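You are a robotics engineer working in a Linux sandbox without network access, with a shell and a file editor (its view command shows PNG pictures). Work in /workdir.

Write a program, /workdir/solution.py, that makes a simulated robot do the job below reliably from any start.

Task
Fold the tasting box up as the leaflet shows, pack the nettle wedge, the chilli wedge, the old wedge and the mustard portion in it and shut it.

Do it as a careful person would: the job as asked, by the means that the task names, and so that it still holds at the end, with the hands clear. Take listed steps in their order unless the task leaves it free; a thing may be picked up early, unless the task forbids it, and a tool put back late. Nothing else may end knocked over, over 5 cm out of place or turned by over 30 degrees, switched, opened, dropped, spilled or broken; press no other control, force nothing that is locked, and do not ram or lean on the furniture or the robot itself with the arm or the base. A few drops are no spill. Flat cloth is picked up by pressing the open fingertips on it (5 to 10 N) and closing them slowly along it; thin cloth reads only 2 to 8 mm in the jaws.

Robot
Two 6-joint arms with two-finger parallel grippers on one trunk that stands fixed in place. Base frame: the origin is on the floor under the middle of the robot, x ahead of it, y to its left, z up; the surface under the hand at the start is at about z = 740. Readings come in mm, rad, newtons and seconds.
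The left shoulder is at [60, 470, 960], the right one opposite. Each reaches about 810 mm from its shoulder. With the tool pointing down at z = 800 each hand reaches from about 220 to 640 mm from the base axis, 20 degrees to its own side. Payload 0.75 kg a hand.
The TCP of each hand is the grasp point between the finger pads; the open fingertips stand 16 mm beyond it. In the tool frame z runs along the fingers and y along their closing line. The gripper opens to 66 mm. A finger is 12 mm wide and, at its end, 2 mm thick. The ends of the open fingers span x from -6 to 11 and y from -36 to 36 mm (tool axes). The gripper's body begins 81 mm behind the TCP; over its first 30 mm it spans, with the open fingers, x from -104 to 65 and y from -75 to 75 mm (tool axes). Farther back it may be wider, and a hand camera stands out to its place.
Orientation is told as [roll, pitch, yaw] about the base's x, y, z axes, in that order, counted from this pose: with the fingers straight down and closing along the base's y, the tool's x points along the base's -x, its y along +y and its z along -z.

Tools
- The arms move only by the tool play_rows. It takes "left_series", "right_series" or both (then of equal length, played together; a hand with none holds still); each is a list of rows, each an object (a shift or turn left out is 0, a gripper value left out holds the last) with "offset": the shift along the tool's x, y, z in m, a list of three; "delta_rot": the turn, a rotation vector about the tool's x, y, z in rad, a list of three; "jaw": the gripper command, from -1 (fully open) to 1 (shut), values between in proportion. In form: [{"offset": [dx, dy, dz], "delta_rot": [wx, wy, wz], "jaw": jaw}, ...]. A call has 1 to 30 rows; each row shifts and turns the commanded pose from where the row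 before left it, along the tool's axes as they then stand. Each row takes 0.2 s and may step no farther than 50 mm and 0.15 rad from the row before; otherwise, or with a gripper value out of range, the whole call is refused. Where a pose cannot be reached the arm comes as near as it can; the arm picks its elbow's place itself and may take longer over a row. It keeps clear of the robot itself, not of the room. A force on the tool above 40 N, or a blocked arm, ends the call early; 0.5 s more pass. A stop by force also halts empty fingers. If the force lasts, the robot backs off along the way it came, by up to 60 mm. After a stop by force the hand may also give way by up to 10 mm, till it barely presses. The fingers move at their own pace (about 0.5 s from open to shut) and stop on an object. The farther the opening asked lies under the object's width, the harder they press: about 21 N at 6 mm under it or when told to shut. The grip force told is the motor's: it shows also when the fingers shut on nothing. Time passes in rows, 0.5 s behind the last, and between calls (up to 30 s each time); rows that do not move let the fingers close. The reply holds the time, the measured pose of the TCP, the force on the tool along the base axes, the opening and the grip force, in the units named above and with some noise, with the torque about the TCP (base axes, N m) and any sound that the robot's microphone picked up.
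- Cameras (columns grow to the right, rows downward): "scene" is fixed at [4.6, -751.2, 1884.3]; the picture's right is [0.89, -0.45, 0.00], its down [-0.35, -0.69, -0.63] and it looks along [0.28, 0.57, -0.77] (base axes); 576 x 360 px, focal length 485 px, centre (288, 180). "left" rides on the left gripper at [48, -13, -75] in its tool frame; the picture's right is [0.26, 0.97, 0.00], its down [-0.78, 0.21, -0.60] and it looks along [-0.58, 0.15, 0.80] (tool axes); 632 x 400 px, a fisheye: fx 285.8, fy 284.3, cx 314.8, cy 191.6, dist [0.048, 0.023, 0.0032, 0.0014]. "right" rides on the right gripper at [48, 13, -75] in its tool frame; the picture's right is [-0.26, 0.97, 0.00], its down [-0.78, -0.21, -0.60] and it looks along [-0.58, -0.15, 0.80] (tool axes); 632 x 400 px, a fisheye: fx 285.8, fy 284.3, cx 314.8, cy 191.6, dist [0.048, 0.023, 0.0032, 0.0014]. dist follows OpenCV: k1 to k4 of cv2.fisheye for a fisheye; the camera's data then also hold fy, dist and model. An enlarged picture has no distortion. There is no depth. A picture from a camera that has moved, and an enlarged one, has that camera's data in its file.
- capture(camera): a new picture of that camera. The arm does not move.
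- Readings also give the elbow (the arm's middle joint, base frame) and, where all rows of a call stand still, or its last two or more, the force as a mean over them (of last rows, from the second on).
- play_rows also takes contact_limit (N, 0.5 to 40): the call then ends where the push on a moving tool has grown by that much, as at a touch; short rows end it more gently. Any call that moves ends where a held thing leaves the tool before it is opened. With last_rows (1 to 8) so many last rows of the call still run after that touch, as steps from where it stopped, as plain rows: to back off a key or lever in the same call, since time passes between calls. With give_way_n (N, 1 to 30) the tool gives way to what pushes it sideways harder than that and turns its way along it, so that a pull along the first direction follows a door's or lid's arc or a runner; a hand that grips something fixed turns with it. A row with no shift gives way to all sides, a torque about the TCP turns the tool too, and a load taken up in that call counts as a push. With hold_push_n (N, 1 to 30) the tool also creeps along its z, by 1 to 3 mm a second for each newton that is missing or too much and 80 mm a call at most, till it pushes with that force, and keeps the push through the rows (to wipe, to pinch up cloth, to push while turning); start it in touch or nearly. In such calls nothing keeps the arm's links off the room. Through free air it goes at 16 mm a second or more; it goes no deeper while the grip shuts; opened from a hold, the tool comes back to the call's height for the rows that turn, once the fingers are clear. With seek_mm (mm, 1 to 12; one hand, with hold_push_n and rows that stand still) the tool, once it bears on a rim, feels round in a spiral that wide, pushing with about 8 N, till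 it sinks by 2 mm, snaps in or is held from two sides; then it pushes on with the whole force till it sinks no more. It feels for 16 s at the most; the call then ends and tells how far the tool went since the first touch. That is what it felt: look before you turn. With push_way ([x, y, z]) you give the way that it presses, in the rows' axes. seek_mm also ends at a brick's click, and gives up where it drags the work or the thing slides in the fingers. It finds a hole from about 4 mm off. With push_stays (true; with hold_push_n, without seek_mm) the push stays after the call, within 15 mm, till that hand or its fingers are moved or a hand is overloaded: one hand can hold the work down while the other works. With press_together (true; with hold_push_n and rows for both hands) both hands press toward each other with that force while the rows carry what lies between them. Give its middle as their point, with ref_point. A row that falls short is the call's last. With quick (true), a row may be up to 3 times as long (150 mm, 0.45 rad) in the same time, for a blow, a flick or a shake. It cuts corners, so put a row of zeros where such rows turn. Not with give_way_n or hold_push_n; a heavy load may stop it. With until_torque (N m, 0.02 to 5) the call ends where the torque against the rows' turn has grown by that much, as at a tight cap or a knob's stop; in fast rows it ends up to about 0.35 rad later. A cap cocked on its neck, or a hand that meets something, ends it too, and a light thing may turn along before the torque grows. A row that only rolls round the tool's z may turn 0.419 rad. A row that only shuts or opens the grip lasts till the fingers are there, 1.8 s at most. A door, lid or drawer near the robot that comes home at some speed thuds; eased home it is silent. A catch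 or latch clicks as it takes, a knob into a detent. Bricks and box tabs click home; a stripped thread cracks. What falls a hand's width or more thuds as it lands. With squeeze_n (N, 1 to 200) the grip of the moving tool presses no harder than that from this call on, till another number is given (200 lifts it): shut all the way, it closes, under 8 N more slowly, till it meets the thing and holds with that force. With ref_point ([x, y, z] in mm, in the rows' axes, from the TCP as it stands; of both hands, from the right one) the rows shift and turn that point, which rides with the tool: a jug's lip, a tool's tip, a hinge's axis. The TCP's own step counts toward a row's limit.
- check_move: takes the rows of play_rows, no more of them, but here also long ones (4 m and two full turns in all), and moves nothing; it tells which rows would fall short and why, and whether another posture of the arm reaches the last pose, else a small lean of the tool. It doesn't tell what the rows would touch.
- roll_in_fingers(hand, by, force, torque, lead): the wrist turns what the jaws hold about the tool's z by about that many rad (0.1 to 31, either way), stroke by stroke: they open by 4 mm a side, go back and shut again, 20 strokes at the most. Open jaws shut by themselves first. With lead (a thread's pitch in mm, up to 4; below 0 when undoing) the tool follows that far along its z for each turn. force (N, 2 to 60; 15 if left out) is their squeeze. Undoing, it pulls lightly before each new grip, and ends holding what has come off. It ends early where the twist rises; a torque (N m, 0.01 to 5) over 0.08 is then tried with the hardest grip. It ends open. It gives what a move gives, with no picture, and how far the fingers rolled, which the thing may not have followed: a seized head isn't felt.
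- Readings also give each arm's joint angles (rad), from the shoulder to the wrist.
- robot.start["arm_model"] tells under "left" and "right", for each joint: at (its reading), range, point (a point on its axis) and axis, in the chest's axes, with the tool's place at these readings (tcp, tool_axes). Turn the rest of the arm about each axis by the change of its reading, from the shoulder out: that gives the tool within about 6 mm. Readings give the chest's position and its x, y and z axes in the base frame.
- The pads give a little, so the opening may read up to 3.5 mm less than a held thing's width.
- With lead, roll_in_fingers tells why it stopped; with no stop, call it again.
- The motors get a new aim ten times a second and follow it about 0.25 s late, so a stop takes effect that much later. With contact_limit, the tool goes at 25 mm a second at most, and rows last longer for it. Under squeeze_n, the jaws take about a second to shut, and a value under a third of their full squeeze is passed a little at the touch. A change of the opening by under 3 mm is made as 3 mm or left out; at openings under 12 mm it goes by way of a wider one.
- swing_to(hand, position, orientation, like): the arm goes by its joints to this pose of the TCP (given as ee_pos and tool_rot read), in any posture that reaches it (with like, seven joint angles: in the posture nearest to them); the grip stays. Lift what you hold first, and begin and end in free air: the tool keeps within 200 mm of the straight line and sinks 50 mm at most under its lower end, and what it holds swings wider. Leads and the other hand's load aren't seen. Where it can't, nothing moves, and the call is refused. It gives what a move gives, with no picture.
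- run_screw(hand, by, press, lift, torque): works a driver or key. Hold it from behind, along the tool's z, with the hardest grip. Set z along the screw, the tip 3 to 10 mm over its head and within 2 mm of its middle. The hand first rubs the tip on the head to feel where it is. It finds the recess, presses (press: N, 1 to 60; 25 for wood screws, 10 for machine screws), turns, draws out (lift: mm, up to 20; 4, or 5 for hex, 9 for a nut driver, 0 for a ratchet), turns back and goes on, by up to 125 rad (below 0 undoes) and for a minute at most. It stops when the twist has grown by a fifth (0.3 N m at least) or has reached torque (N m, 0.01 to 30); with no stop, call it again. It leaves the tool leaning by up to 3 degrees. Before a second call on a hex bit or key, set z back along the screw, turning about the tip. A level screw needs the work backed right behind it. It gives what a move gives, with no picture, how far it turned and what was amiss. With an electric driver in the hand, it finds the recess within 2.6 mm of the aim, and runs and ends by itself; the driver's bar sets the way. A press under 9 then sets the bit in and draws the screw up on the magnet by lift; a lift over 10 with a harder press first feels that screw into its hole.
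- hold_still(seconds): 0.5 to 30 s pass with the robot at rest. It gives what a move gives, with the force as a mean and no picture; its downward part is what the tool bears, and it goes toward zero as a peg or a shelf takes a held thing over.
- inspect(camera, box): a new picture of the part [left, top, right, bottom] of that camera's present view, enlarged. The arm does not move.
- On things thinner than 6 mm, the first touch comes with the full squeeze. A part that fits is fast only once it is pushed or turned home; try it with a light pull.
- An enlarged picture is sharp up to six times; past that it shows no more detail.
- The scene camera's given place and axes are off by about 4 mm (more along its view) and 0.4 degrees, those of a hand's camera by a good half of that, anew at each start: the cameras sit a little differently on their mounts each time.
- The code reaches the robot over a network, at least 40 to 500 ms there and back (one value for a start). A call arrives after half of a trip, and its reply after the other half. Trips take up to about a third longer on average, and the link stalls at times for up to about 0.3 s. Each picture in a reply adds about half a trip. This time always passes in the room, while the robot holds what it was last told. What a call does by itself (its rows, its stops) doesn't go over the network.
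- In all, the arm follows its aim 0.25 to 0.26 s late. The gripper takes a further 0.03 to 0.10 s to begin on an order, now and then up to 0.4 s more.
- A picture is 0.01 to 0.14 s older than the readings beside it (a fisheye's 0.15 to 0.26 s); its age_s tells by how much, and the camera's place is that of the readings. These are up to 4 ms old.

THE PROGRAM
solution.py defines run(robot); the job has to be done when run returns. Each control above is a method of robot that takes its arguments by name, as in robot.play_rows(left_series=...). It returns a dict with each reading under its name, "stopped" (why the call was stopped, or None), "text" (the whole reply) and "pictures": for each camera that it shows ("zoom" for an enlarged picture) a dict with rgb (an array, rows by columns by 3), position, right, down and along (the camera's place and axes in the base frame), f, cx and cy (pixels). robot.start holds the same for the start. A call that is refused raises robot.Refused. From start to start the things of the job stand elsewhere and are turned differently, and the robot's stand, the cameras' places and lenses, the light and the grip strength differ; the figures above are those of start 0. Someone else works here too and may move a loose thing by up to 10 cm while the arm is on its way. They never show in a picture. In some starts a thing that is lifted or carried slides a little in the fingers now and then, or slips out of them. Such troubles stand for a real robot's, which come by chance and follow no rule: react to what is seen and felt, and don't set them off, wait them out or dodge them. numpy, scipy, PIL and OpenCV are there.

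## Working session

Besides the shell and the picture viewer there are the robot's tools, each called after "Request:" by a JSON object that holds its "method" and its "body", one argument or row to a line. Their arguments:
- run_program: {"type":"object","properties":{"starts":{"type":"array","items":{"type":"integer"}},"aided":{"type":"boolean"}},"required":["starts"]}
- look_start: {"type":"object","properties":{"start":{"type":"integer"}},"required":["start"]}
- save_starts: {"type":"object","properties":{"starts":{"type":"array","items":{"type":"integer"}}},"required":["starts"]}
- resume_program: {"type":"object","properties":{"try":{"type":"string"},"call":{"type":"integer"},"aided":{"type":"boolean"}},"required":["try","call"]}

Start 0 reads:
time_s: 0.0
left_ee_pos: [358.8, 214.1, 1010.9]
left_tool_rot: [0.014, 0.018, -0.003]
left_wrist_force: [-0.1, 0.2, 0.7]
left_moment: [0.05, 0.02, -0.02]
left_gripper_width: 66.0
left_grasp_force: 0.0
left_joint angles: [0.709, 0.138, 0.0, 1.56, 0.002, 1.464, 0.703]
left_elbow: [136.0, 405.1, 1249.0]
right_ee_pos: [344.3, -72.7, 976.5]
right_tool_rot: [-0.019, 0.014, 0.005]
right_wrist_force: [0.2, -0.9, 0.6]
right_moment: [-0.03, 0.0, 0.0]
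right_gripper_width: 66.0
right_grasp_force: 0.0
right_joint angles: [0.949, 0.49, 0.0, 1.147, 0.002, 1.527, 0.942]
right_elbow: [172.9, -312.2, 1196.0]
chest position: [-0.0, -0.1, 960.0]
chest axes: [[1.0, 0.0, 0.0], [0.0, 1.0, 0.0], [0.0, 0.0, 1.0]]
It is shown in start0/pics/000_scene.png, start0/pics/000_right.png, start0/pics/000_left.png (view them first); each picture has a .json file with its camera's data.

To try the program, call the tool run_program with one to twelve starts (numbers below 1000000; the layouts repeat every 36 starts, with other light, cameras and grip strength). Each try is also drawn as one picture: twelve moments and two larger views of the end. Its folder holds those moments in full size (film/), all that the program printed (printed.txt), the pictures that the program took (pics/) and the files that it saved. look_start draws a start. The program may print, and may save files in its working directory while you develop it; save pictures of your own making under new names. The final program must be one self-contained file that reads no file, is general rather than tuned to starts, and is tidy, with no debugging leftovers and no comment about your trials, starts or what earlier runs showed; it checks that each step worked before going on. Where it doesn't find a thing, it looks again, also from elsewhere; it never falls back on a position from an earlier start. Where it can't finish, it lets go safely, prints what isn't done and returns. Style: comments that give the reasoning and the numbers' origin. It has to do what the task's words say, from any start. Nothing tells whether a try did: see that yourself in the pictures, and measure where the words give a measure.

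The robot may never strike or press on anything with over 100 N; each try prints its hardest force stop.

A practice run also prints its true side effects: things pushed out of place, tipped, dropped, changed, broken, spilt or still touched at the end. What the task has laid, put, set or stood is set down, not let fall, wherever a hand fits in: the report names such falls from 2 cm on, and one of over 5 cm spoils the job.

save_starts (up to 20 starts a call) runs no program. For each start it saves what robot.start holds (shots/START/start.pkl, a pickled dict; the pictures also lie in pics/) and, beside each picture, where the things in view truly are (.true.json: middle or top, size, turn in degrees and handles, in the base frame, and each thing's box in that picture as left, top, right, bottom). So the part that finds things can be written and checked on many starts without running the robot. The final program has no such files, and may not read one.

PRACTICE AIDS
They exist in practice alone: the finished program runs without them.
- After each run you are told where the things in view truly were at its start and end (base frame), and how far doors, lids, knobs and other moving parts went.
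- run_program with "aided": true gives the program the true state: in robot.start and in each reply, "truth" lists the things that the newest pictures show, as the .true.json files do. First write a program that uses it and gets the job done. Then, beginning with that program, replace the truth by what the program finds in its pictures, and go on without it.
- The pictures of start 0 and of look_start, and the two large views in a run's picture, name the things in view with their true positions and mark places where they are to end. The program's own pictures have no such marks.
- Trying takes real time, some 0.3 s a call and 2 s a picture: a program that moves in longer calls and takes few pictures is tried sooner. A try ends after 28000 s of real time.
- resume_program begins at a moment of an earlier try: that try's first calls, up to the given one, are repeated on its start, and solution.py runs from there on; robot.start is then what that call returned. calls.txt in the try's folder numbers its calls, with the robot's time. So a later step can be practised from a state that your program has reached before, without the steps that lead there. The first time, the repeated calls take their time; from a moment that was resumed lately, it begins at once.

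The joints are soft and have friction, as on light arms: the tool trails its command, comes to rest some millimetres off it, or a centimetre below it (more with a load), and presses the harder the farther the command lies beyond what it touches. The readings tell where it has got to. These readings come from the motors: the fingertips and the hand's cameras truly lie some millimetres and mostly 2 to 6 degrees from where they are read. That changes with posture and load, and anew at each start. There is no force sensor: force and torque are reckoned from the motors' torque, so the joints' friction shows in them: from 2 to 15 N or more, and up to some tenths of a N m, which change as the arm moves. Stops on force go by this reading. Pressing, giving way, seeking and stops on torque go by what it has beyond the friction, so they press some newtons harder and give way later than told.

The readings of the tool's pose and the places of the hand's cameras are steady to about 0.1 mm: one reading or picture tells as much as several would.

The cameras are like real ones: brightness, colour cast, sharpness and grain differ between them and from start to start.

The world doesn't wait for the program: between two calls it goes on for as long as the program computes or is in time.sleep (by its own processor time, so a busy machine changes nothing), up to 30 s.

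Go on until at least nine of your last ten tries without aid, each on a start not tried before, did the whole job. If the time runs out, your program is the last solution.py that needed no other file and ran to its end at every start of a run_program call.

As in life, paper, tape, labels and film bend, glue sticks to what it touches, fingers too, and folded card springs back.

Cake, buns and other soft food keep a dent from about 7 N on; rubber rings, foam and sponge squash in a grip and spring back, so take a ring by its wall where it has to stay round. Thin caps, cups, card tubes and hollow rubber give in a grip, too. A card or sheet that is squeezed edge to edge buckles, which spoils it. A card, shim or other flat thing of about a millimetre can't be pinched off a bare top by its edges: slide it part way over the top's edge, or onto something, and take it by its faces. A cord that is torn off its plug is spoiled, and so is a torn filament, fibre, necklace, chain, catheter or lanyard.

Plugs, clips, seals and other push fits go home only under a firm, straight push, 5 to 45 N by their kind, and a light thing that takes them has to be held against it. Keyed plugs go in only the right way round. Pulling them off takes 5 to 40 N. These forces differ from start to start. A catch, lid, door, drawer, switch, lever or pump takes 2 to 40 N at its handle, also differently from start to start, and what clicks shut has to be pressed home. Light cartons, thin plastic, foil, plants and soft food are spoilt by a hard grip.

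```bash
cd /workdir; ls -laR . | head -50; for f in start0/pics/*.json; do echo $f; cat $f; echo; done; nproc; free -g; python3 -c "import cv2, numpy, scipy; print(cv2.__version__, numpy.__version__, scipy.__version__)"; pip list 2>/dev/null
```

```text
.:
total 16
drwxr-xr-x  4 agent agent 4096 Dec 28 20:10 .
drwxr-xr-x 22 root  root  4096 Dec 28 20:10 ..
drwxr-xr-x  2 agent agent 4096 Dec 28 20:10 pics
drwxr-xr-x  3 agent agent 4096 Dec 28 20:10 start0

./pics:
total 8
drwxr-xr-x 2 agent agent 4096 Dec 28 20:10 .
drwxr-xr-x 4 agent agent 4096 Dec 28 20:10 ..

./start0:
total 12
drwxr-xr-x 3 agent agent 4096 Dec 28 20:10 .
drwxr-xr-x 4 agent agent 4096 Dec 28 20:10 ..
drwxr-xr-x 2 agent agent 4096 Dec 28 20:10 pics

./start0/pics:
total 1012
drwxr-xr-x 2 agent agent   4096 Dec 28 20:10 .
drwxr-xr-x 3 agent agent   4096 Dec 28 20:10 ..
-rw-r--r-- 1 agent agent    268 Jan  1  1970 000_left.json
-rw-r--r-- 1 agent agent 350375 Jan  1  1970 000_left.png
-rw-r--r-- 1 agent agent    269 Jan  1  1970 000_right.json
-rw-r--r-- 1 agent agent 325141 Jan  1  1970 000_right.png
-rw-r--r-- 1 agent agent    192 Jan  1  1970 000_scene.json
-rw-r--r-- 1 agent agent 333515 Jan  1  1970 000_scene.png
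start0/pics/000_left.json
{"position": [313.1, 200.2, 1087.1], "right": [-0.2545, 0.9669, 0.0181], "down": [0.7865, 0.1961, 0.5857], "along": [0.5628, 0.1633, -0.8103], "f": 285.8, "cx": 314.8, "cy": 191.6, "fy": 284.3, "dist": [0.048, 0.023, 0.0032, 0.0014], "model": "fisheye", "age_s": 0.18}
start0/pics/000_right.json
{"position": [297.3, -59.8, 1053.5], "right": [0.2484, 0.9684, -0.0216], "down": [0.786, -0.1885, 0.5888], "along": [0.5662, -0.1632, -0.808], "f": 285.8, "cx": 314.8, "cy": 191.6, "fy": 284.3, "dist": [0.048, 0.023, 0.0032, 0.0014], "model": "fisheye", "age_s": 0.246}
start0/pics/000_scene.json
{"position": [4.6, -751.2, 1884.3], "right": [0.893, -0.45, 0.0], "down": [-0.3484, -0.6915, -0.6328], "along": [0.2848, 0.5651, -0.7743], "f": 485.0, "cx": 288.0, "cy": 180.0, "age_s": 0.042}
2
               total        used        free      shared  buff/cache   available
Mem:               3           0           3           0           0           3
Swap:              0           0           0
4.12.0 2.3.5 1.16.1
```

View /workdir/start0/pics/000_scene.png

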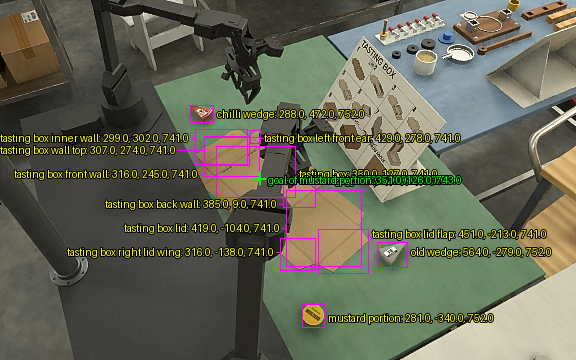

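View /workdir/start0/pics/000_right.png

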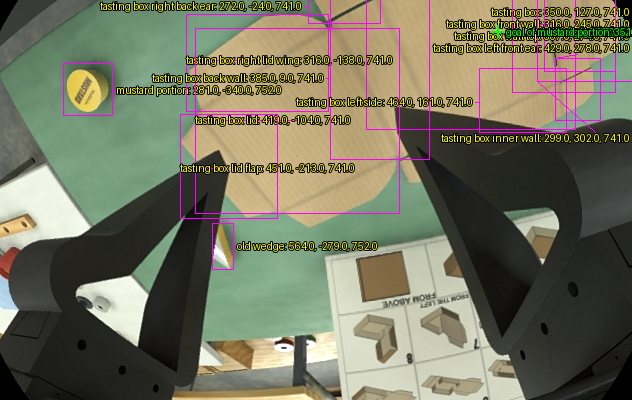

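View /workdir/start0/pics/000_left.png

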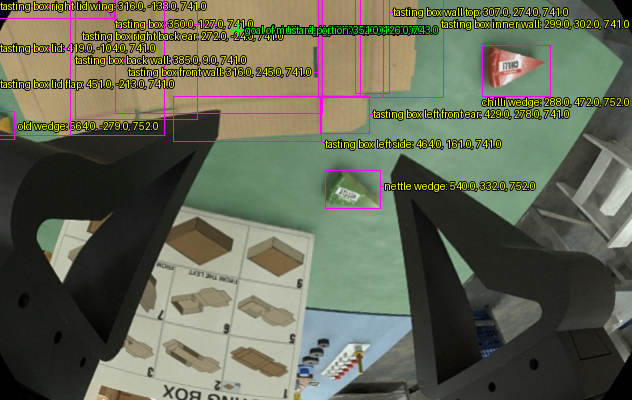

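Request:
{"method": "save_starts", "body": {
  "starts": [0,1,2,3,4,5,6,7,8,9,10,11,12,13,14,15,16,17,18,19]
}}

```text
shots/0: start.pkl, pics/000_scene.true.json, pics/000_right.true.json, pics/000_left.true.json
shots/1: start.pkl, pics/000_scene.true.json, pics/000_right.true.json, pics/000_left.true.json
shots/2: start.pkl, pics/000_scene.true.json, pics/000_right.true.json, pics/000_left.true.json
shots/3: start.pkl, pics/000_scene.true.json, pics/000_right.true.json, pics/000_left.true.json
shots/4: start.pkl, pics/000_scene.true.json, pics/000_right.true.json, pics/000_left.true.json
shots/5: start.pkl, pics/000_scene.true.json, pics/000_right.true.json, pics/000_left.true.json
shots/6: start.pkl, pics/000_scene.true.json, pics/000_right.true.json, pics/000_left.true.json
shots/7: start.pkl, pics/000_scene.true.json, pics/000_right.true.json, pics/000_left.true.json
shots/8: start.pkl, pics/000_scene.true.json, pics/000_right.true.json, pics/000_left.true.json
shots/9: start.pkl, pics/000_scene.true.json, pics/000_right.true.json, pics/000_left.true.json
shots/10: start.pkl, pics/000_scene.true.json, pics/000_right.true.json, pics/000_left.true.json
shots/11: start.pkl, pics/000_scene.true.json, pics/000_right.true.json, pics/000_left.true.json
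shots/12: start.pkl, pics/000_scene.true.json, pics/000_right.true.json, pics/000_left.true.json
shots/13: start.pkl, pics/000_scene.true.json, pics/000_right.true.json, pics/000_left.true.json
shots/14: start.pkl, pics/000_scene.true.json, pics/000_right.true.json, pics/000_left.true.json
shots/15: start.pkl, pics/000_scene.true.json, pics/000_right.true.json, pics/000_left.true.json
shots/16: start.pkl, pics/000_scene.true.json, pics/000_right.true.json, pics/000_left.true.json
shots/17: start.pkl, pics/000_scene.true.json, pics/000_right.true.json, pics/000_left.true.json
shots/18: start.pkl, pics/000_scene.true.json, pics/000_right.true.json, pics/000_left.true.json
shots/19: start.pkl, pics/000_scene.true.json, pics/000_right.true.json, pics/000_left.true.json
```

Request:
{"method": "save_starts", "body": {
  "starts": [20,21,22,23,24,25,26,27,28,29,30,31,32,33,34,35]
}}

```text
shots/20: start.pkl, pics/000_scene.true.json, pics/000_right.true.json, pics/000_left.true.json
shots/21: start.pkl, pics/000_scene.true.json, pics/000_right.true.json, pics/000_left.true.json
shots/22: start.pkl, pics/000_scene.true.json, pics/000_right.true.json, pics/000_left.true.json
shots/23: start.pkl, pics/000_scene.true.json, pics/000_right.true.json, pics/000_left.true.json
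shots/24: start.pkl, pics/000_scene.true.json, pics/000_right.true.json, pics/000_left.true.json
shots/25: start.pkl, pics/000_scene.true.json, pics/000_right.true.json, pics/000_left.true.json
shots/26: start.pkl, pics/000_scene.true.json, pics/000_right.true.json, pics/000_left.true.json
shots/27: start.pkl, pics/000_scene.true.json, pics/000_right.true.json, pics/000_left.true.json
shots/28: start.pkl, pics/000_scene.true.json, pics/000_right.true.json, pics/000_left.true.json
shots/29: start.pkl, pics/000_scene.true.json, pics/000_right.true.json, pics/000_left.true.json
shots/30: start.pkl, pics/000_scene.true.json, pics/000_right.true.json, pics/000_left.true.json
shots/31: start.pkl, pics/000_scene.true.json, pics/000_right.true.json, pics/000_left.true.json
shots/32: start.pkl, pics/000_scene.true.json, pics/000_right.true.json, pics/000_left.true.json
shots/33: start.pkl, pics/000_scene.true.json, pics/000_right.true.json, pics/000_left.true.json
shots/34: start.pkl, pics/000_scene.true.json, pics/000_right.true.json, pics/000_left.true.json
shots/35: start.pkl, pics/000_scene.true.json, pics/000_right.true.json, pics/000_left.true.json
```

```bash
cd /workdir; ls -R shots/0; cat shots/0/pics/000_scene.true.json; echo; python3 -c "
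import pickle
d=pickle.load(open('shots/0/start.pkl','rb'))
for k,v in d.items():
    if k=='pictures':
        for c,p in v.items(): print(c,{kk:(vv if kk!='rgb' else vv.shape) for kk,vv in p.items()})
    else: print(k,repr(v))
"
```

```text
shots/0:
pics
start.pkl

shots/0/pics:
000_left.json
000_left.png
000_left.true.json
000_right.json
000_right.png
000_right.true.json
000_scene.json
000_scene.png
000_scene.true.json
{"time_s": 0.0, "things": [{"name": "tasting box", "centre": [350.0, 127.0, 741.0], "size": [183.0, 193.0, 3.0], "yaw": -164.0, "tilt": 0, "foot_top_z": [740.0, 743.0], "box": [216, 146, 295, 197]}, {"name": "nettle wedge", "centre": [540.0, 332.0, 752.0], "size": [83.0, 53.0, 24.0], "yaw": -100.0, "tilt": 0, "foot_top_z": [740.0, 764.0]}, {"name": "tasting box inside", "top": [351.0, 126.0, 743.0], "size": [156.0, 156.0], "yaw": -164.0}, {"name": "chilli wedge", "centre": [288.0, 472.0, 752.0], "size": [83.0, 53.0, 24.0], "yaw": -60.0, "tilt": 0, "foot_top_z": [740.0, 764.0], "box": [190, 105, 213, 122]}, {"name": "old wedge", "centre": [564.0, -279.0, 752.0], "size": [83.0, 53.0, 24.0], "yaw": -173.0, "tilt": 0, "foot_top_z": [740.0, 764.0], "box": [377, 242, 407, 267]}, {"name": "mustard portion", "centre": [281.0, -340.0, 752.0], "size": [53.0, 53.0, 24.0], "yaw": -65.0, "tilt": 0, "foot_top_z": [740.0, 763.0], "box": [302, 304, 324, 327]}, {"name": "tasting box right lid wing", "centre": [316.0, -138.0, 741.0], "handles": [[304.0, -155.0, 741.0]], "moves": "turns", "axis": [-0.28, 0.96, 0.0], "pivot": [335.0, -129.0, 741.0], "now": 0.0, "shut_open": [90.0, 0.0], "box": [280, 238, 315, 270]}, {"name": "tasting box lid", "centre": [419.0, -104.0, 741.0], "moves": "turns", "axis": [-0.96, -0.28, 0.0], "pivot": [393.0, -16.0, 741.0], "now": 0.0, "shut_open":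 [90.0, 0.0], "box": [286, 190, 361, 266]}, {"name": "tasting box right back ear", "centre": [272.0, -24.0, 741.0], "handles": [[283.0, -44.0, 741.0]], "moves": "turns", "axis": [-0.96, -0.28, 0.0], "pivot": [263.0, 4.0, 741.0], "now": 0.0, "shut_open": [90.0, 0.0]}, {"name": "tasting box back wall", "centre": [385.0, 9.0, 741.0], "moves": "turns", "axis": [-0.96, -0.28, 0.0], "pivot": [378.0, 35.0, 741.0], "now": -0.0, "shut_open": [90.0, 0.0], "box": [283, 180, 315, 207]}, {"name": "tasting box front wall", "centre": [316.0, 245.0, 741.0], "moves": "turns", "axis": [0.96, 0.28, 0.0], "pivot": [323.0, 220.0, 741.0], "now": -0.0, "shut_open": [90.0, 0.0], "box": [204, 137, 259, 176]}, {"name": "tasting box wall top", "centre": [307.0, 274.0, 741.0], "moves": "turns", "axis": [0.96, 0.28, 0.0], "pivot": [308.0, 271.0, 741.0], "now": -0.0, "shut_open": [90.0, 0.0], "box": [204, 136, 249, 165]}, {"name": "tasting box left front ear", "centre": [429.0, 278.0, 741.0], "handles": [[412.0, 297.0, 741.0]], "moves": "turns", "axis": [0.96, 0.28, 0.0], "pivot": [438.0, 250.0, 741.0], "now": -0.0, "shut_open": [90.0, 0.0], "box": [250, 130, 260, 143]}, {"name": "tasting box inner wall", "centre": [299.0, 302.0, 741.0], "handles": [[294.0, 320.0, 741.0]], "moves": "turns", "axis": [0.96, 0.28, 0.0], "pivot": [306.0, 277.0, 741.0], "now": 0.0, "shut_open": [90.0, 0.0], "box": [195, 129, 247, 164]}, {"name": "tasting box left side", "centre": [464.0, 161.0, 741.0], "moves": "turns", "axis": [0.28, -0.96, 0.0], "pivot": [438.0, 153.0, 741.0], "now": 0.0, "shut_open": [90.0, 0.0]}, {"name": "tasting box lid flap", "centre": [451.0, -213.0, 741.0], "handles": [[455.0, -227.0, 741.0]], "moves": "turns", "axis": [-0.96, -0.28, 0.0], "pivot": [445.0, -192.0, 741.0], "now": 0.0, "shut_open":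 [90.0, 0.0], "box": [318, 229, 368, 273]}]}
stopped None
text 'time_s: 0.0\nleft_ee_pos: [358.8, 214.1, 1010.9]\nleft_tool_rot: [0.014, 0.018, -0.003]\nleft_wrist_force: [-0.1, 0.2, 0.7]\nleft_moment: [0.05, 0.02, -0.02]\nleft_gripper_width: 66.0\nleft_grasp_force: 0.0\nleft_joint angles: [0.709, 0.138, 0.0, 1.56, 0.002, 1.464, 0.703]\nleft_elbow: [136.0, 405.1, 1249.0]\nright_ee_pos: [344.3, -72.7, 976.5]\nright_tool_rot: [-0.019, 0.014, 0.005]\nright_wrist_force: [0.2, -0.9, 0.6]\nright_moment: [-0.03, 0.0, 0.0]\nright_gripper_width: 66.0\nright_grasp_force: 0.0\nright_joint angles: [0.949, 0.49, 0.0, 1.147, 0.002, 1.527, 0.942]\nright_elbow: [172.9, -312.2, 1196.0]\nchest position: [-0.0, -0.1, 960.0]\nchest axes: [[1.0, 0.0, 0.0], [0.0, 1.0, 0.0], [0.0, 0.0, 1.0]]'
time_s 0.0
left_ee_pos [358.8, 214.1, 1010.9]
left_tool_rot [0.014, 0.018, -0.003]
left_wrist_force [-0.1, 0.2, 0.7]
left_moment [0.05, 0.02, -0.02]
left_gripper_width 66.0
left_grasp_force 0.0
left_joint angles [0.709, 0.138, 0.0, 1.56, 0.002, 1.464, 0.703]
left_elbow [136.0, 405.1, 1249.0]
right_ee_pos [344.3, -72.7, 976.5]
right_tool_rot [-0.019, 0.014, 0.005]
right_wrist_force [0.2, -0.9, 0.6]
right_moment [-0.03, 0.0, 0.0]
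right_gripper_width 66.0
right_grasp_force 0.0
right_joint angles [0.949, 0.49, 0.0, 1.147, 0.002, 1.527, 0.942]
right_elbow [172.9, -312.2, 1196.0]
chest position [-0.0, -0.1, 960.0]
chest axes [[1.0, 0.0, 0.0], [0.0, 1.0, 0.0], [0.0, 0.0, 1.0]]
scene {'position': array([   4.6, -751.2, 1884.3]), 'right': array([ 0.893, -0.45 ,  0.   ]), 'down': array([-0.3484, -0.6915, -0.6328]), 'along': array([ 0.2848,  0.5651, -0.7743]), 'f': 485.0, 'cx': 288.0, 'cy': 180.0, 'age_s': 0.042, 'rgb': (360, 576, 3)}
right {'position': array([ 297.3,  -59.8, 1053.5]), 'right': array([ 0.2484,  0.9684, -0.0216]), 'down': array([ 0.786 , -0.1885,  0.5888]), 'along': array([ 0.5662, -0.1632, -0.808 ]), 'f': 285.8, 'cx': 314.8, 'cy': 191.6, 'fy': 284.3, 'dist': array([0.048 , 0.023 , 0.0032, 0.0014]), 'model': 'fisheye', 'age_s': 0.246, 'rgb': (400, 632, 3)}
left {'position': array([ 313.1,  200.2, 1087.1]), 'right': array([-0.2545,  0.9669,  0.0181]), 'down': array([0.7865, 0.1961, 0.5857]), 'along': array([ 0.5628,  0.1633, -0.8103]), 'f': 285.8, 'cx': 314.8, 'cy': 191.6, 'fy': 284.3, 'dist': array([0.048 , 0.023 , 0.0032, 0.0014]), 'model': 'fisheye', 'age_s': 0.18, 'rgb': (400, 632, 3)}
arm_model {'left': {'at': [0.70791, 0.13823, 0.0, 1.56067, 0.0014, 1.46503, 0.70407], 'range': [[-3.05433, 3.05433], [-1.81514, 1.22173], [0.0, 0.0], [0.03491, 3.10669], [-3.05433, 3.05433], [-1.8326, 2.19911], [-3.05433, 3.05433]], 'point': [[60.0, 470.0, -48.0], [60.0, 470.0, 0.0], [60.0, 470.0, 0.0], [136.2, 404.8, 288.9], [286.9, 275.8, 263.4], [362.3, 211.3, 250.6], [360.4, 212.7, 145.9]], 'axis': [[0.0, 0.0, -1.0], [0.6502, 0.7597, 0.0], [0.0, 0.0, 0.0], [0.6502, 0.7597, 0.0], [-0.7535, 0.6449, 0.1277], [0.6501, 0.7598, -0.0013], [0.0178, -0.0135, 0.9998]], 'slides': [False, False, False, False, False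, False, False], 'tcp': [358.8, 214.0, 50.9], 'tool_axes': [[-0.9999, 0.0028, 0.017], [0.0031, 0.9999, 0.0134], [-0.017, 0.0135, -0.9998]]}, 'right': {'at': [0.94894, 0.49096, 0.0, 1.14738, 0.00105, 1.52769, 0.94213], 'range': [[-3.05433, 3.05433], [-1.81514, 1.22173], [0.0, 0.0], [0.03491, 3.10669], [-3.05433, 3.05433], [-1.8326, 2.19911], [-3.05433, 3.05433]], 'point': [[60.0, -470.0, -48.1], [60.0, -470.0, 0.0], [60.0, -470.0, 0.0], [173.0, -312.4, 236.5], [289.2, -150.2, 223.0], [347.4, -69.1, 216.3], [345.8, -71.1, 111.6]], 'axis': [[0.0, 0.0, 1.0], [-0.8128, 0.5826, 0.0], [0.0, 0.0, 0.0], [-0.8128, 0.5826, 0.0], [0.5813, 0.8109, -0.0674], [-0.8127, 0.5826, 0.0011], [-0.015, -0.0191, -0.9997]], 'slides': [False, False, False, False, False, False, False], 'tcp': [344.4, -72.9, 16.6], 'tool_axes': [[-0.9999, -0.0058, 0.0143], [-0.006, 0.9998, -0.019], [-0.0142, -0.0191, -0.9997]]}}
```

```bash
cd /workdir; mkdir -p dev; cat > dev/list_starts.py <<'E'
import json,pickle
for s in range(36):
    T={}
    for c in ['scene','left','right']:
        for t in json.load(open(f'shots/{s}/pics/000_{c}.true.json'))['things']:
            T.setdefault(t['name'],t)
    d=pickle.load(open(f'shots/{s}/start.pkl','rb'))
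    b=T['tasting box']
    print(s,b['centre'],b['size'],b['yaw'],T['tasting box inside']['size'],'|',[(n.split()[0],T[n]['centre'][:2],T[n]['yaw'],T[n]['size']) for n in T if 'tasting' not in n], d['left_ee_pos'],d['right_ee_pos'],d['chest position'],d['pictures']['scene']['position'])
E
python3 dev/list_starts.py
python3 -c "
import cv2,numpy as np
for k in range(3):
    ims=[cv2.imread(f'shots/{s}/pics/000_scene.png') for s in range(12*k,12*k+12)]
    cv2.imwrite(f'dev/m{k}.png',np.vstack([np.hstack(ims[i*3:i*3+3]) for i in range(4)]))
"
```

```text
0 [350.0, 127.0, 741.0] [183.0, 193.0, 3.0] -164.0 [156.0, 156.0] | [('nettle', [540.0, 332.0], -100.0, [83.0, 53.0, 24.0]), ('chilli', [288.0, 472.0], -60.0, [83.0, 53.0, 24.0]), ('old', [564.0, -279.0], -173.0, [83.0, 53.0, 24.0]), ('mustard', [281.0, -340.0], -65.0, [53.0, 53.0, 24.0])] [358.8, 214.1, 1010.9] [344.3, -72.7, 976.5] [-0.0, -0.1, 960.0] [   4.6 -751.2 1884.3]
1 [382.0, -10.0, 741.0] [183.0, 193.0, 3.0] 145.0 [156.0, 156.0] | [('nettle', [583.0, 299.0], 155.0, [83.0, 53.0, 24.0]), ('chilli', [424.0, 317.0], 64.0, [83.0, 53.0, 24.0]), ('old', [571.0, -379.0], 147.0, [83.0, 53.0, 24.0]), ('mustard', [407.0, -346.0], 40.0, [53.0, 53.0, 24.0])] [327.1, 134.4, 997.5] [363.4, -204.3, 980.7] [-0.0, 0.1, 960.0] [ 185.1 -894.3 1851.8]
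2 [448.0, 90.0, 741.0] [183.0, 193.0, 3.0] -169.0 [156.0, 156.0] | [('nettle', [455.0, 498.0], -49.0, [83.0, 53.0, 24.0]), ('chilli', [593.0, 379.0], -173.0, [83.0, 53.0, 24.0]), ('old', [676.0, -387.0], 58.0, [83.0, 53.0, 24.0]), ('mustard', [359.0, -387.0], -62.0, [53.0, 53.0, 24.0])] [361.5, 210.8, 1035.5] [341.9, -83.6, 973.3] [0.1, -0.1, 960.1] [ 127.6 -933.7 1855.7]
3 [448.0, 100.0, 741.0] [183.0, 193.0, 3.0] -177.0 [156.0, 156.0] | [('nettle', [562.0, 390.0], -35.0, [83.0, 53.0, 24.0]), ('chilli', [410.0, 439.0], 139.0, [83.0, 53.0, 24.0]), ('old', [377.0, -422.0], -114.0, [83.0, 53.0, 24.0]), ('mustard', [697.0, -453.0], -32.0, [53.0, 53.0, 24.0])] [309.2, 172.4, 1048.0] [320.9, -147.3, 1030.1] [-0.0, -0.1, 960.1] [ 266.4  884.3 1958.1]
4 [367.0, 132.0, 741.0] [183.0, 193.0, 3.0] -177.0 [156.0, 156.0] | [('nettle', [566.0, 489.0], 43.0, [83.0, 53.0, 24.0]), ('chilli', [397.0, 421.0], -165.0, [83.0, 53.0, 24.0]), ('old', [619.0, -325.0], -54.0, [83.0, 53.0, 24.0]), ('mustard', [343.0, -352.0], 61.0, [53.0, 53.0, 24.0])] [392.8, 304.5, 1044.1] [278.9, -73.7, 1066.8] [-0.0, -0.1, 960.1] [ -62.3  750.2 2001. ]
5 [403.0, 104.0, 741.0] [183.0, 193.0, 3.0] 161.0 [156.0, 156.0] | [('nettle', [531.0, 407.0], 111.0, [83.0, 53.0, 24.0]), ('chilli', [425.0, 424.0], -98.0, [83.0, 53.0, 24.0]), ('old', [579.0, -427.0], -113.0, [83.0, 53.0, 24.0]), ('mustard', [431.0, -330.0], -5.0, [53.0, 53.0, 24.0])] [399.5, 191.3, 984.5] [339.2, -93.7, 981.1] [-0.0, -0.1, 960.1] [ 201.8 -788.6 1481.6]
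6 [422.0, -38.0, 741.0] [183.0, 193.0, 3.0] 146.0 [156.0, 156.0] | [('nettle', [486.0, 273.0], 7.0, [83.0, 53.0, 24.0]), ('chilli', [300.0, 385.0], -33.0, [83.0, 53.0, 24.0]), ('old', [345.0, -456.0], 77.0, [83.0, 53.0, 24.0]), ('mustard', [485.0, -396.0], -85.0, [53.0, 53.0, 24.0])] [280.7, 72.9, 1048.9] [321.3, -147.4, 1038.1] [0.0, 0.0, 959.9] [ 215.4  760.4 1477.5]
7 [471.0, 109.0, 741.0] [183.0, 193.0, 3.0] 171.0 [156.0, 156.0] | [('nettle', [667.0, 384.0], -165.0, [83.0, 53.0, 24.0]), ('chilli', [451.0, 410.0], -143.0, [83.0, 53.0, 24.0]), ('old', [529.0, -438.0], 9.0, [83.0, 53.0, 24.0]), ('mustard', [418.0, -361.0], 89.0, [53.0, 53.0, 24.0])] [416.9, 262.1, 1020.0] [276.7, -82.1, 1065.3] [-0.0, 0.0, 960.0] [ 271.7 -783.7 1445.1]
8 [422.0, 58.0, 741.0] [183.0, 193.0, 3.0] 176.0 [156.0, 156.0] | [('nettle', [663.0, 301.0], 140.0, [83.0, 53.0, 24.0]), ('chilli', [471.0, 360.0], 60.0, [83.0, 53.0, 24.0]), ('old', [567.0, -344.0], 134.0, [83.0, 53.0, 24.0]), ('mustard', [404.0, -506.0], 100.0, [53.0, 53.0, 24.0])] [333.1, 119.6, 1050.3] [364.3, -202.8, 1034.0] [0.1, -0.1, 959.9] [ 221.2  778.7 1382.4]
9 [411.0, 51.0, 741.0] [183.0, 193.0, 3.0] -157.0 [156.0, 156.0] | [('nettle', [592.0, 401.0], -31.0, [83.0, 53.0, 24.0]), ('chilli', [604.0, 296.0], -35.0, [83.0, 53.0, 24.0]), ('old', [444.0, -470.0], -2.0, [83.0, 53.0, 24.0]), ('mustard', [340.0, -370.0], -17.0, [53.0, 53.0, 24.0])] [332.0, 121.6, 1002.1] [375.3, -182.3, 1002.0] [-0.0, 0.1, 960.1] [ 120.2  553.  1637.7]
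10 [435.0, 76.0, 741.0] [183.0, 193.0, 3.0] -171.0 [156.0, 156.0] | [('nettle', [483.0, 387.0], -156.0, [83.0, 53.0, 24.0]), ('chilli', [387.0, 391.0], 85.0, [83.0, 53.0, 24.0]), ('old', [611.0, -428.0], -108.0, [83.0, 53.0, 24.0]), ('mustard', [367.0, -367.0], 53.0, [53.0, 53.0, 24.0])] [318.7, 153.1, 1010.3] [269.1, -106.5, 1064.6] [-0.1, -0.1, 959.8] [ 233.4 -757.  1553.2]
11 [437.0, 174.0, 741.0] [183.0, 193.0, 3.0] -179.0 [156.0, 156.0] | [('nettle', [508.0, 486.0], 119.0, [83.0, 53.0, 24.0]), ('chilli', [360.0, 481.0], 129.0, [83.0, 53.0, 24.0]), ('old', [640.0, -240.0], -45.0, [83.0, 53.0, 24.0]), ('mustard', [326.0, -333.0], -83.0, [53.0, 53.0, 24.0])] [379.1, 298.4, 1000.4] [349.7, -31.3, 996.9] [0.1, -0.0, 959.9] [-259.2 1420.8 1821.2]
12 [476.0, 30.0, 741.0] [183.0, 193.0, 3.0] -176.0 [156.0, 156.0] | [('nettle', [631.0, 374.0], 144.0, [83.0, 53.0, 24.0]), ('chilli', [477.0, 384.0], 13.0, [83.0, 53.0, 24.0]), ('old', [637.0, -422.0], 125.0, [83.0, 53.0, 24.0]), ('mustard', [459.0, -405.0], -174.0, [53.0, 53.0, 24.0])] [378.2, 175.9, 990.5] [331.0, -122.9, 1000.0] [0.1, -0.1, 960.0] [ 360.3 -793.4 1497. ]
13 [413.0, 60.0, 741.0] [183.0, 193.0, 3.0] -178.0 [156.0, 156.0] | [('nettle', [641.0, 305.0], 8.0, [83.0, 53.0, 24.0]), ('chilli', [595.0, 455.0], -127.0, [83.0, 53.0, 24.0]), ('old', [450.0, -440.0], 29.0, [83.0, 53.0, 24.0]), ('mustard', [578.0, -346.0], -155.0, [53.0, 53.0, 24.0])] [359.0, 214.8, 1029.4] [382.4, -164.9, 983.1] [0.1, -0.0, 960.1] [ -165.1 -1188.9  2007.6]
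14 [412.0, -4.0, 741.0] [183.0, 193.0, 3.0] 179.0 [156.0, 156.0] | [('nettle', [637.0, 342.0], 44.0, [83.0, 53.0, 24.0]), ('chilli', [366.0, 346.0], -72.0, [83.0, 53.0, 24.0]), ('old', [591.0, -335.0], -16.0, [83.0, 53.0, 24.0]), ('mustard', [565.0, -430.0], 162.0, [53.0, 53.0, 24.0])] [278.3, 80.9, 1067.5] [330.5, -121.7, 993.8] [0.1, 0.0, 960.0] [ 234.4 -808.  1419.3]
15 [462.0, 97.0, 741.0] [183.0, 193.0, 3.0] 150.0 [156.0, 156.0] | [('nettle', [606.0, 357.0], 92.0, [83.0, 53.0, 24.0]), ('chilli', [437.0, 357.0], 36.0, [83.0, 53.0, 24.0]), ('old', [628.0, -344.0], -23.0, [83.0, 53.0, 24.0]), ('mustard', [424.0, -311.0], -35.0, [53.0, 53.0, 24.0])] [386.1, 254.1, 987.8] [282.2, -58.7, 1024.9] [-0.1, -0.1, 960.0] [-106.6 -929.5 1580. ]
16 [460.0, 68.0, 741.0] [183.0, 193.0, 3.0] 171.0 [156.0, 156.0] | [('nettle', [553.0, 407.0], 50.0, [83.0, 53.0, 24.0]), ('chilli', [323.0, 316.0], -81.0, [83.0, 53.0, 24.0]), ('old', [634.0, -353.0], 119.0, [83.0, 53.0, 24.0]), ('mustard', [409.0, -389.0], -67.0, [53.0, 53.0, 24.0])] [387.3, 155.5, 977.5] [329.1, -127.5, 986.5] [-0.2, 0.0, 959.9] [ 292.8  621.6 1676. ]
17 [441.0, 60.0, 741.0] [183.0, 193.0, 3.0] 156.0 [156.0, 156.0] | [('nettle', [576.0, 305.0], -167.0, [83.0, 53.0, 24.0]), ('chilli', [359.0, 374.0], -44.0, [83.0, 53.0, 24.0]), ('old', [469.0, -383.0], 156.0, [83.0, 53.0, 24.0]), ('mustard', [621.0, -387.0], 162.0, [53.0, 53.0, 24.0])] [370.6, 192.1, 979.6] [325.7, -136.8, 1060.0] [0.0, -0.1, 960.1] [ 193.7  809.5 1367.1]
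18 [395.0, 40.0, 741.0] [183.0, 193.0, 3.0] -170.0 [156.0, 156.0] | [('nettle', [517.0, 313.0], -172.0, [83.0, 53.0, 24.0]), ('chilli', [385.0, 392.0], 17.0, [83.0, 53.0, 24.0]), ('old', [648.0, -414.0], -50.0, [83.0, 53.0, 24.0]), ('mustard', [492.0, -418.0], 136.0, [53.0, 53.0, 24.0])] [326.0, 138.1, 1044.1] [384.6, -158.6, 971.1] [0.1, 0.0, 959.9] [ 287.   799.4 1466.8]
19 [412.0, -79.0, 741.0] [183.0, 193.0, 3.0] -177.0 [156.0, 156.0] | [('nettle', [682.0, 226.0], -159.0, [83.0, 53.0, 24.0]), ('chilli', [482.0, 326.0], -71.0, [83.0, 53.0, 24.0]), ('old', [643.0, -499.0], 60.0, [83.0, 53.0, 24.0]), ('mustard', [409.0, -524.0], 114.0, [53.0, 53.0, 24.0])] [348.4, 54.1, 991.3] [352.2, -224.3, 990.1] [0.0, -0.0, 960.1] [ 264.9  719.7 1446.1]
20 [452.0, 59.0, 741.0] [183.0, 193.0, 3.0] -175.0 [156.0, 156.0] | [('nettle', [487.0, 437.0], -114.0, [83.0, 53.0, 24.0]), ('chilli', [728.0, 390.0], 87.0, [83.0, 53.0, 24.0]), ('old', [590.0, -376.0], 6.0, [83.0, 53.0, 24.0]), ('mustard', [294.0, -316.0], 75.0, [53.0, 53.0, 24.0])] [377.6, 178.5, 998.9] [326.1, -134.5, 1019.9] [0.0, -0.0, 960.0] [ 316.7 -788.4 1474.5]
21 [406.0, 74.0, 741.0] [183.0, 193.0, 3.0] 153.0 [156.0, 156.0] | [('nettle', [477.0, 370.0], 145.0, [83.0, 53.0, 24.0]), ('chilli', [322.0, 412.0], -116.0, [83.0, 53.0, 24.0]), ('old', [557.0, -402.0], 85.0, [83.0, 53.0, 24.0]), ('mustard', [464.0, -352.0], 117.0, [53.0, 53.0, 24.0])] [353.4, 223.6, 1038.6] [280.0, -71.3, 1061.8] [0.1, 0.1, 959.9] [ 163.2 -684.5 1550.7]
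22 [475.0, -7.0, 741.0] [183.0, 193.0, 3.0] -164.0 [156.0, 156.0] | [('nettle', [528.0, 422.0], -173.0, [83.0, 53.0, 24.0]), ('chilli', [402.0, 361.0], 80.0, [83.0, 53.0, 24.0]), ('old', [619.0, -557.0], 26.0, [83.0, 53.0, 24.0]), ('mustard', [504.0, -433.0], 155.0, [53.0, 53.0, 24.0])] [331.3, 123.6, 1036.8] [373.5, -184.8, 1013.5] [-0.1, -0.1, 959.9] [ 160.9  848.2 1917.4]
23 [357.0, 64.0, 741.0] [183.0, 193.0, 3.0] -169.0 [156.0, 156.0] | [('nettle', [540.0, 306.0], -150.0, [83.0, 53.0, 24.0]), ('chilli', [485.0, 514.0], 5.0, [83.0, 53.0, 24.0]), ('old', [548.0, -404.0], -163.0, [83.0, 53.0, 24.0]), ('mustard', [634.0, -253.0], -159.0, [53.0, 53.0, 24.0])] [377.9, 176.2, 977.5] [340.8, -87.2, 994.8] [0.0, -0.0, 960.1] [ 192.7 -789.5 1431.3]
24 [418.0, 20.0, 741.0] [183.0, 193.0, 3.0] 164.0 [156.0, 156.0] | [('nettle', [374.0, 329.0], -11.0, [83.0, 53.0, 24.0]), ('chilli', [559.0, 446.0], -155.0, [83.0, 53.0, 24.0]), ('old', [553.0, -306.0], 161.0, [83.0, 53.0, 24.0]), ('mustard', [423.0, -426.0], 114.0, [53.0, 53.0, 24.0])] [364.3, 204.7, 978.8] [277.2, -80.5, 1052.5] [-0.0, -0.0, 959.9] [-324.6  918.4 1541.3]
25 [408.0, 78.0, 741.0] [183.0, 193.0, 3.0] 151.0 [156.0, 156.0] | [('nettle', [624.0, 346.0], -57.0, [83.0, 53.0, 24.0]), ('chilli', [331.0, 430.0], 141.0, [83.0, 53.0, 24.0]), ('old', [455.0, -441.0], 132.0, [83.0, 53.0, 24.0]), ('mustard', [441.0, -308.0], 134.0, [53.0, 53.0, 24.0])] [311.4, 169.6, 1050.1] [270.4, -101.6, 1064.1] [-0.1, 0.1, 959.9] [ -208.2 -1073.9  2161.7]
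26 [459.0, 93.0, 741.0] [183.0, 193.0, 3.0] 179.0 [156.0, 156.0] | [('nettle', [409.0, 360.0], 163.0, [83.0, 53.0, 24.0]), ('chilli', [619.0, 441.0], -132.0, [83.0, 53.0, 24.0]), ('old', [666.0, -356.0], -15.0, [83.0, 53.0, 24.0]), ('mustard', [378.0, -384.0], -161.0, [53.0, 53.0, 24.0])] [325.2, 140.1, 1043.7] [326.6, -134.0, 984.7] [0.1, 0.0, 960.0] [  67.2  613.1 1637. ]
27 [442.0, 58.0, 741.0] [183.0, 193.0, 3.0] -172.0 [156.0, 156.0] | [('nettle', [473.0, 410.0], 52.0, [83.0, 53.0, 24.0]), ('chilli', [343.0, 433.0], -23.0, [83.0, 53.0, 24.0]), ('old', [393.0, -406.0], -77.0, [83.0, 53.0, 24.0]), ('mustard', [315.0, -362.0], 91.0, [53.0, 53.0, 24.0])] [430.2, 256.7, 995.6] [334.4, -113.1, 1049.4] [-0.1, -0.2, 960.1] [   11.3 -1091.7  1559.4]
28 [442.0, 73.0, 741.0] [183.0, 193.0, 3.0] 165.0 [156.0, 156.0] | [('nettle', [547.0, 342.0], -67.0, [83.0, 53.0, 24.0]), ('chilli', [399.0, 474.0], -75.0, [83.0, 53.0, 24.0]), ('old', [571.0, -259.0], 139.0, [83.0, 53.0, 24.0]), ('mustard', [597.0, -462.0], 82.0, [53.0, 53.0, 24.0])] [390.2, 250.8, 992.3] [274.0, -90.1, 1051.5] [0.1, 0.1, 960.2] [  188.9 -1124.9  1622.2]
29 [384.0, 142.0, 741.0] [183.0, 193.0, 3.0] -169.0 [156.0, 156.0] | [('nettle', [661.0, 315.0], 61.0, [83.0, 53.0, 24.0]), ('chilli', [322.0, 460.0], -44.0, [83.0, 53.0, 24.0]), ('old', [563.0, -494.0], 117.0, [83.0, 53.0, 24.0]), ('mustard', [290.0, -351.0], 29.0, [53.0, 53.0, 24.0])] [401.4, 256.2, 1012.2] [343.2, -76.8, 987.4] [-0.0, 0.2, 960.0] [ 205.8  881.8 1419.4]
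30 [405.0, -7.0, 741.0] [183.0, 193.0, 3.0] -160.0 [156.0, 156.0] | [('nettle', [514.0, 293.0], 116.0, [83.0, 53.0, 24.0]), ('chilli', [323.0, 368.0], -86.0, [83.0, 53.0, 24.0]), ('old', [503.0, -454.0], 125.0, [83.0, 53.0, 24.0]), ('mustard', [337.0, -445.0], 21.0, [53.0, 53.0, 24.0])] [330.0, 127.3, 984.3] [357.5, -214.7, 991.5] [-0.1, -0.0, 960.3] [ 217.2 -584.8 1702.6]
31 [422.0, 140.0, 741.0] [183.0, 193.0, 3.0] -178.0 [156.0, 156.0] | [('nettle', [572.0, 450.0], 12.0, [83.0, 53.0, 24.0]), ('chilli', [445.0, 492.0], -47.0, [83.0, 53.0, 24.0]), ('old', [317.0, -275.0], -65.0, [83.0, 53.0, 24.0]), ('mustard', [363.0, -468.0], -114.0, [53.0, 53.0, 24.0])] [424.5, 291.6, 1045.7] [282.7, -54.9, 1056.1] [0.0, -0.1, 959.9] [ 266.5  851.7 1447.8]
32 [384.0, 145.0, 741.0] [183.0, 193.0, 3.0] 162.0 [156.0, 156.0] | [('nettle', [560.0, 416.0], 114.0, [83.0, 53.0, 24.0]), ('chilli', [331.0, 406.0], 42.0, [83.0, 53.0, 24.0]), ('old', [394.0, -336.0], -78.0, [83.0, 53.0, 24.0]), ('mustard', [546.0, -282.0], 40.0, [53.0, 53.0, 24.0])] [381.6, 256.1, 989.2] [349.0, -43.2, 1025.2] [-0.2, -0.1, 960.0] [-326.4 1345.  1703.5]
33 [382.0, 36.0, 741.0] [183.0, 193.0, 3.0] 179.0 [156.0, 156.0] | [('nettle', [610.0, 443.0], -72.0, [83.0, 53.0, 24.0]), ('chilli', [277.0, 322.0], -84.0, [83.0, 53.0, 24.0]), ('old', [648.0, -295.0], 108.0, [83.0, 53.0, 24.0]), ('mustard', [619.0, -426.0], 146.0, [53.0, 53.0, 24.0])] [368.9, 194.9, 968.1] [277.0, -81.7, 1069.0] [0.0, -0.0, 960.0] [ 101.  -815.5 1473.2]
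34 [477.0, 76.0, 741.0] [183.0, 193.0, 3.0] 171.0 [156.0, 156.0] | [('nettle', [554.0, 429.0], -11.0, [83.0, 53.0, 24.0]), ('chilli', [437.0, 359.0], 164.0, [83.0, 53.0, 24.0]), ('old', [643.0, -465.0], -121.0, [83.0, 53.0, 24.0]), ('mustard', [536.0, -506.0], 140.0, [53.0, 53.0, 24.0])] [371.9, 189.4, 970.6] [274.7, -89.8, 1053.4] [0.1, 0.1, 959.8] [ 316.1  932.2 1836.3]
35 [431.0, 54.0, 741.0] [183.0, 193.0, 3.0] 148.0 [156.0, 156.0] | [('nettle', [637.0, 322.0], -68.0, [83.0, 53.0, 24.0]), ('chilli', [415.0, 367.0], -54.0, [83.0, 53.0, 24.0]), ('old', [514.0, -415.0], -31.0, [83.0, 53.0, 24.0]), ('mustard', [311.0, -373.0], -89.0, [53.0, 53.0, 24.0])] [320.1, 149.9, 1014.6] [263.2, -120.2, 1066.5] [-0.1, -0.1, 960.1] [  22.9 -750.8 1415.4]
```

View /workdir/dev/m0.png

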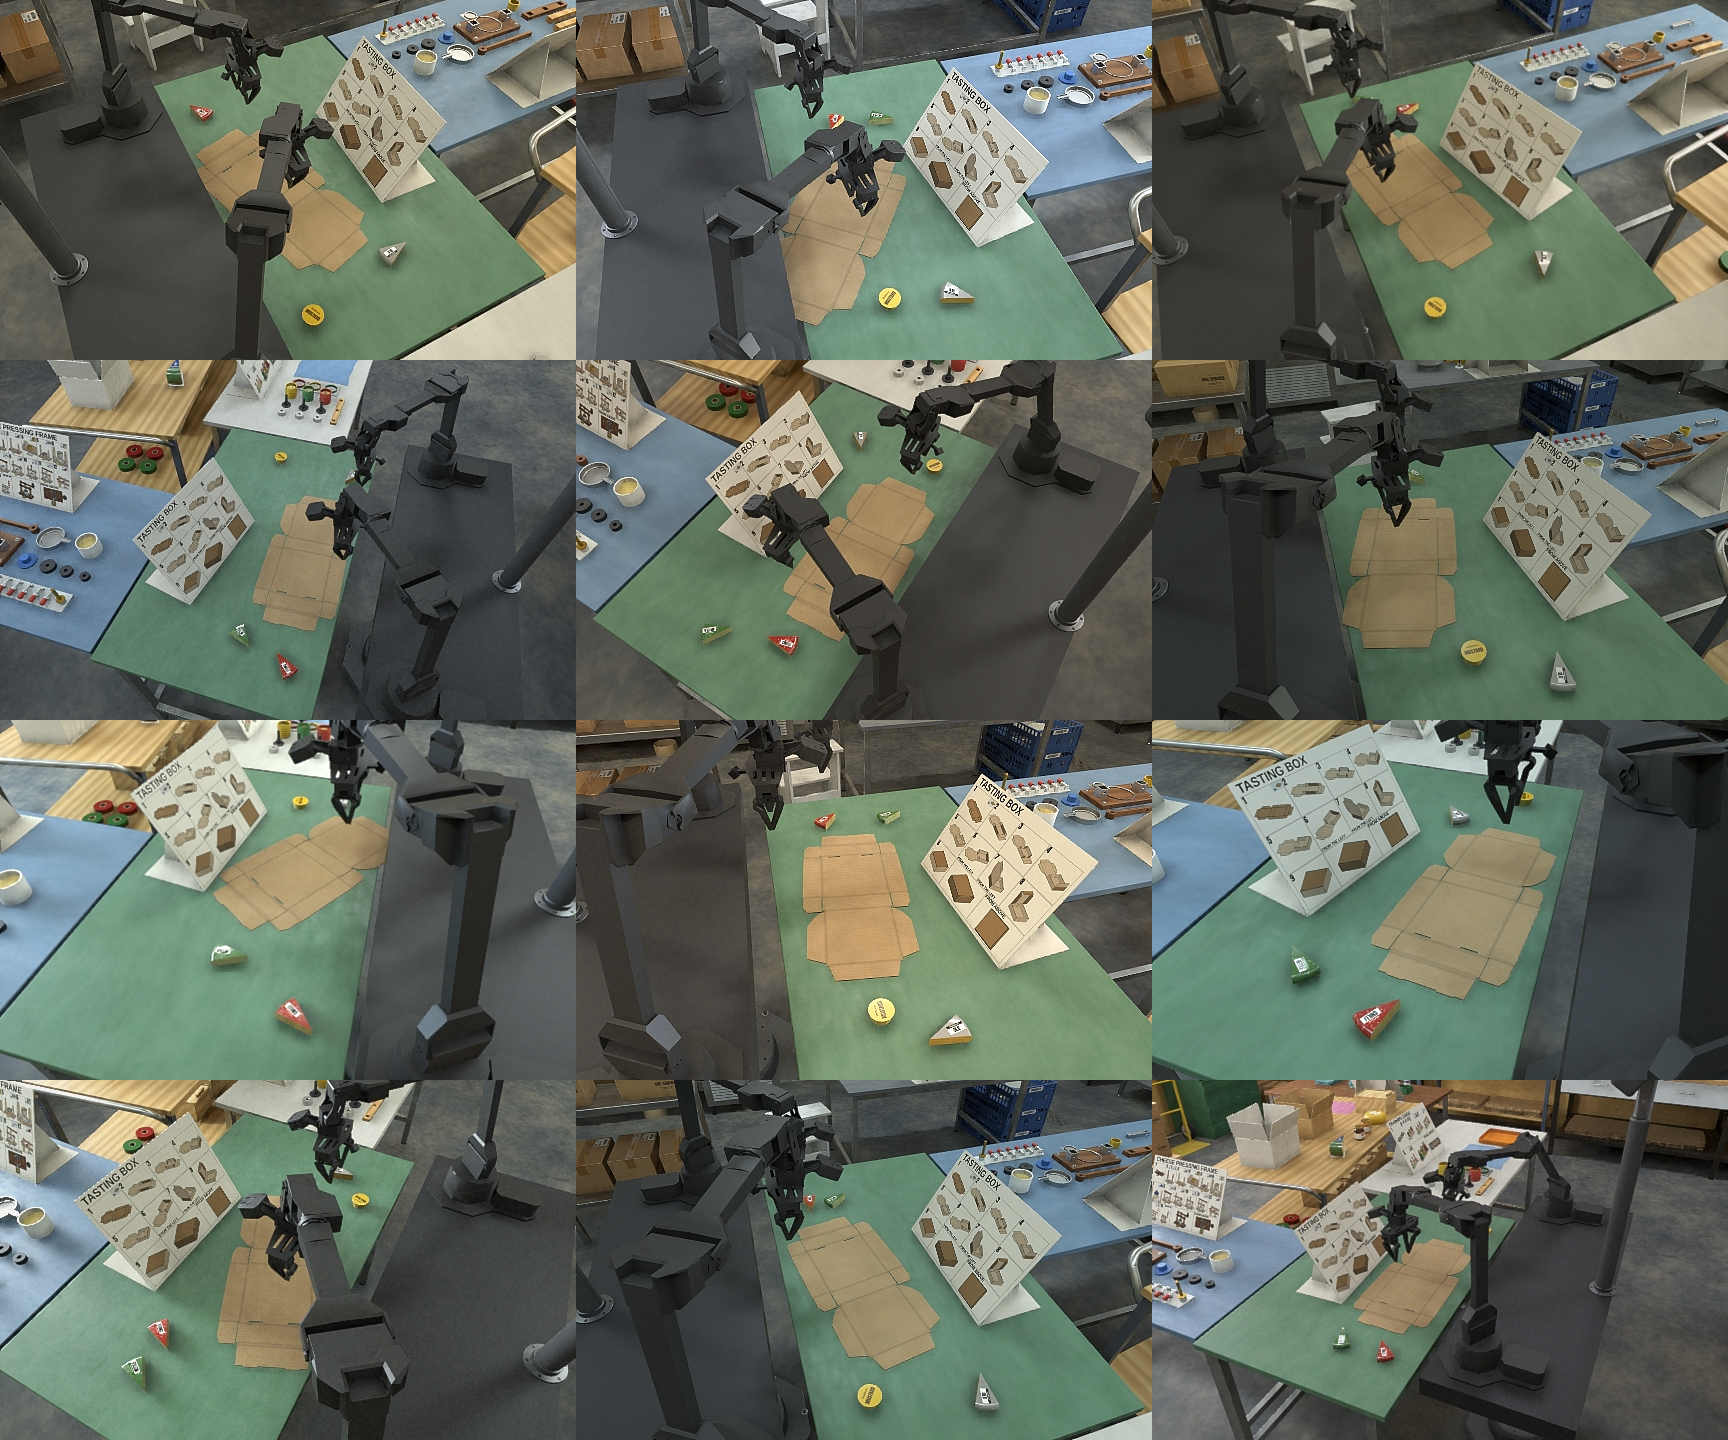

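```bash
cd /workdir; cat > solution.py <<'E'
import numpy as np, json
from scipy.spatial.transform import Rotation as Rot
def run(robot):
    print(json.dumps(robot.start.get('truth'),indent=0).replace('\n',' '))
    print(dir(robot))
    r=robot.inspect(camera='scene',box=[330,40,540,260]); print(r['text']); print({k:(v if k!='rgb' else v.shape) for k,v in r['pictures']['zoom'].items()})
    r=robot.inspect(camera='scene',box=[210,100,360,270])
    r=robot.inspect(camera='scene',box=[380,50,480,130])
    r=robot.inspect(camera='scene',box=[440,90,530,190])
    r=robot.inspect(camera='scene',box=[340,100,440,190])
    r=robot.inspect(camera='scene',box=[380,150,480,250])
    r=robot.play_rows(left_series=[{"offset":[0,0,-0.01]}])
    print(r['text']); print(r.keys(), r['pictures'].keys())
    print(json.dumps(r.get('truth')))
    r=robot.check_move(left_series=[{"offset":[0,0,-0.9]}])
    print(r)
E
```

```text
(no output)
```

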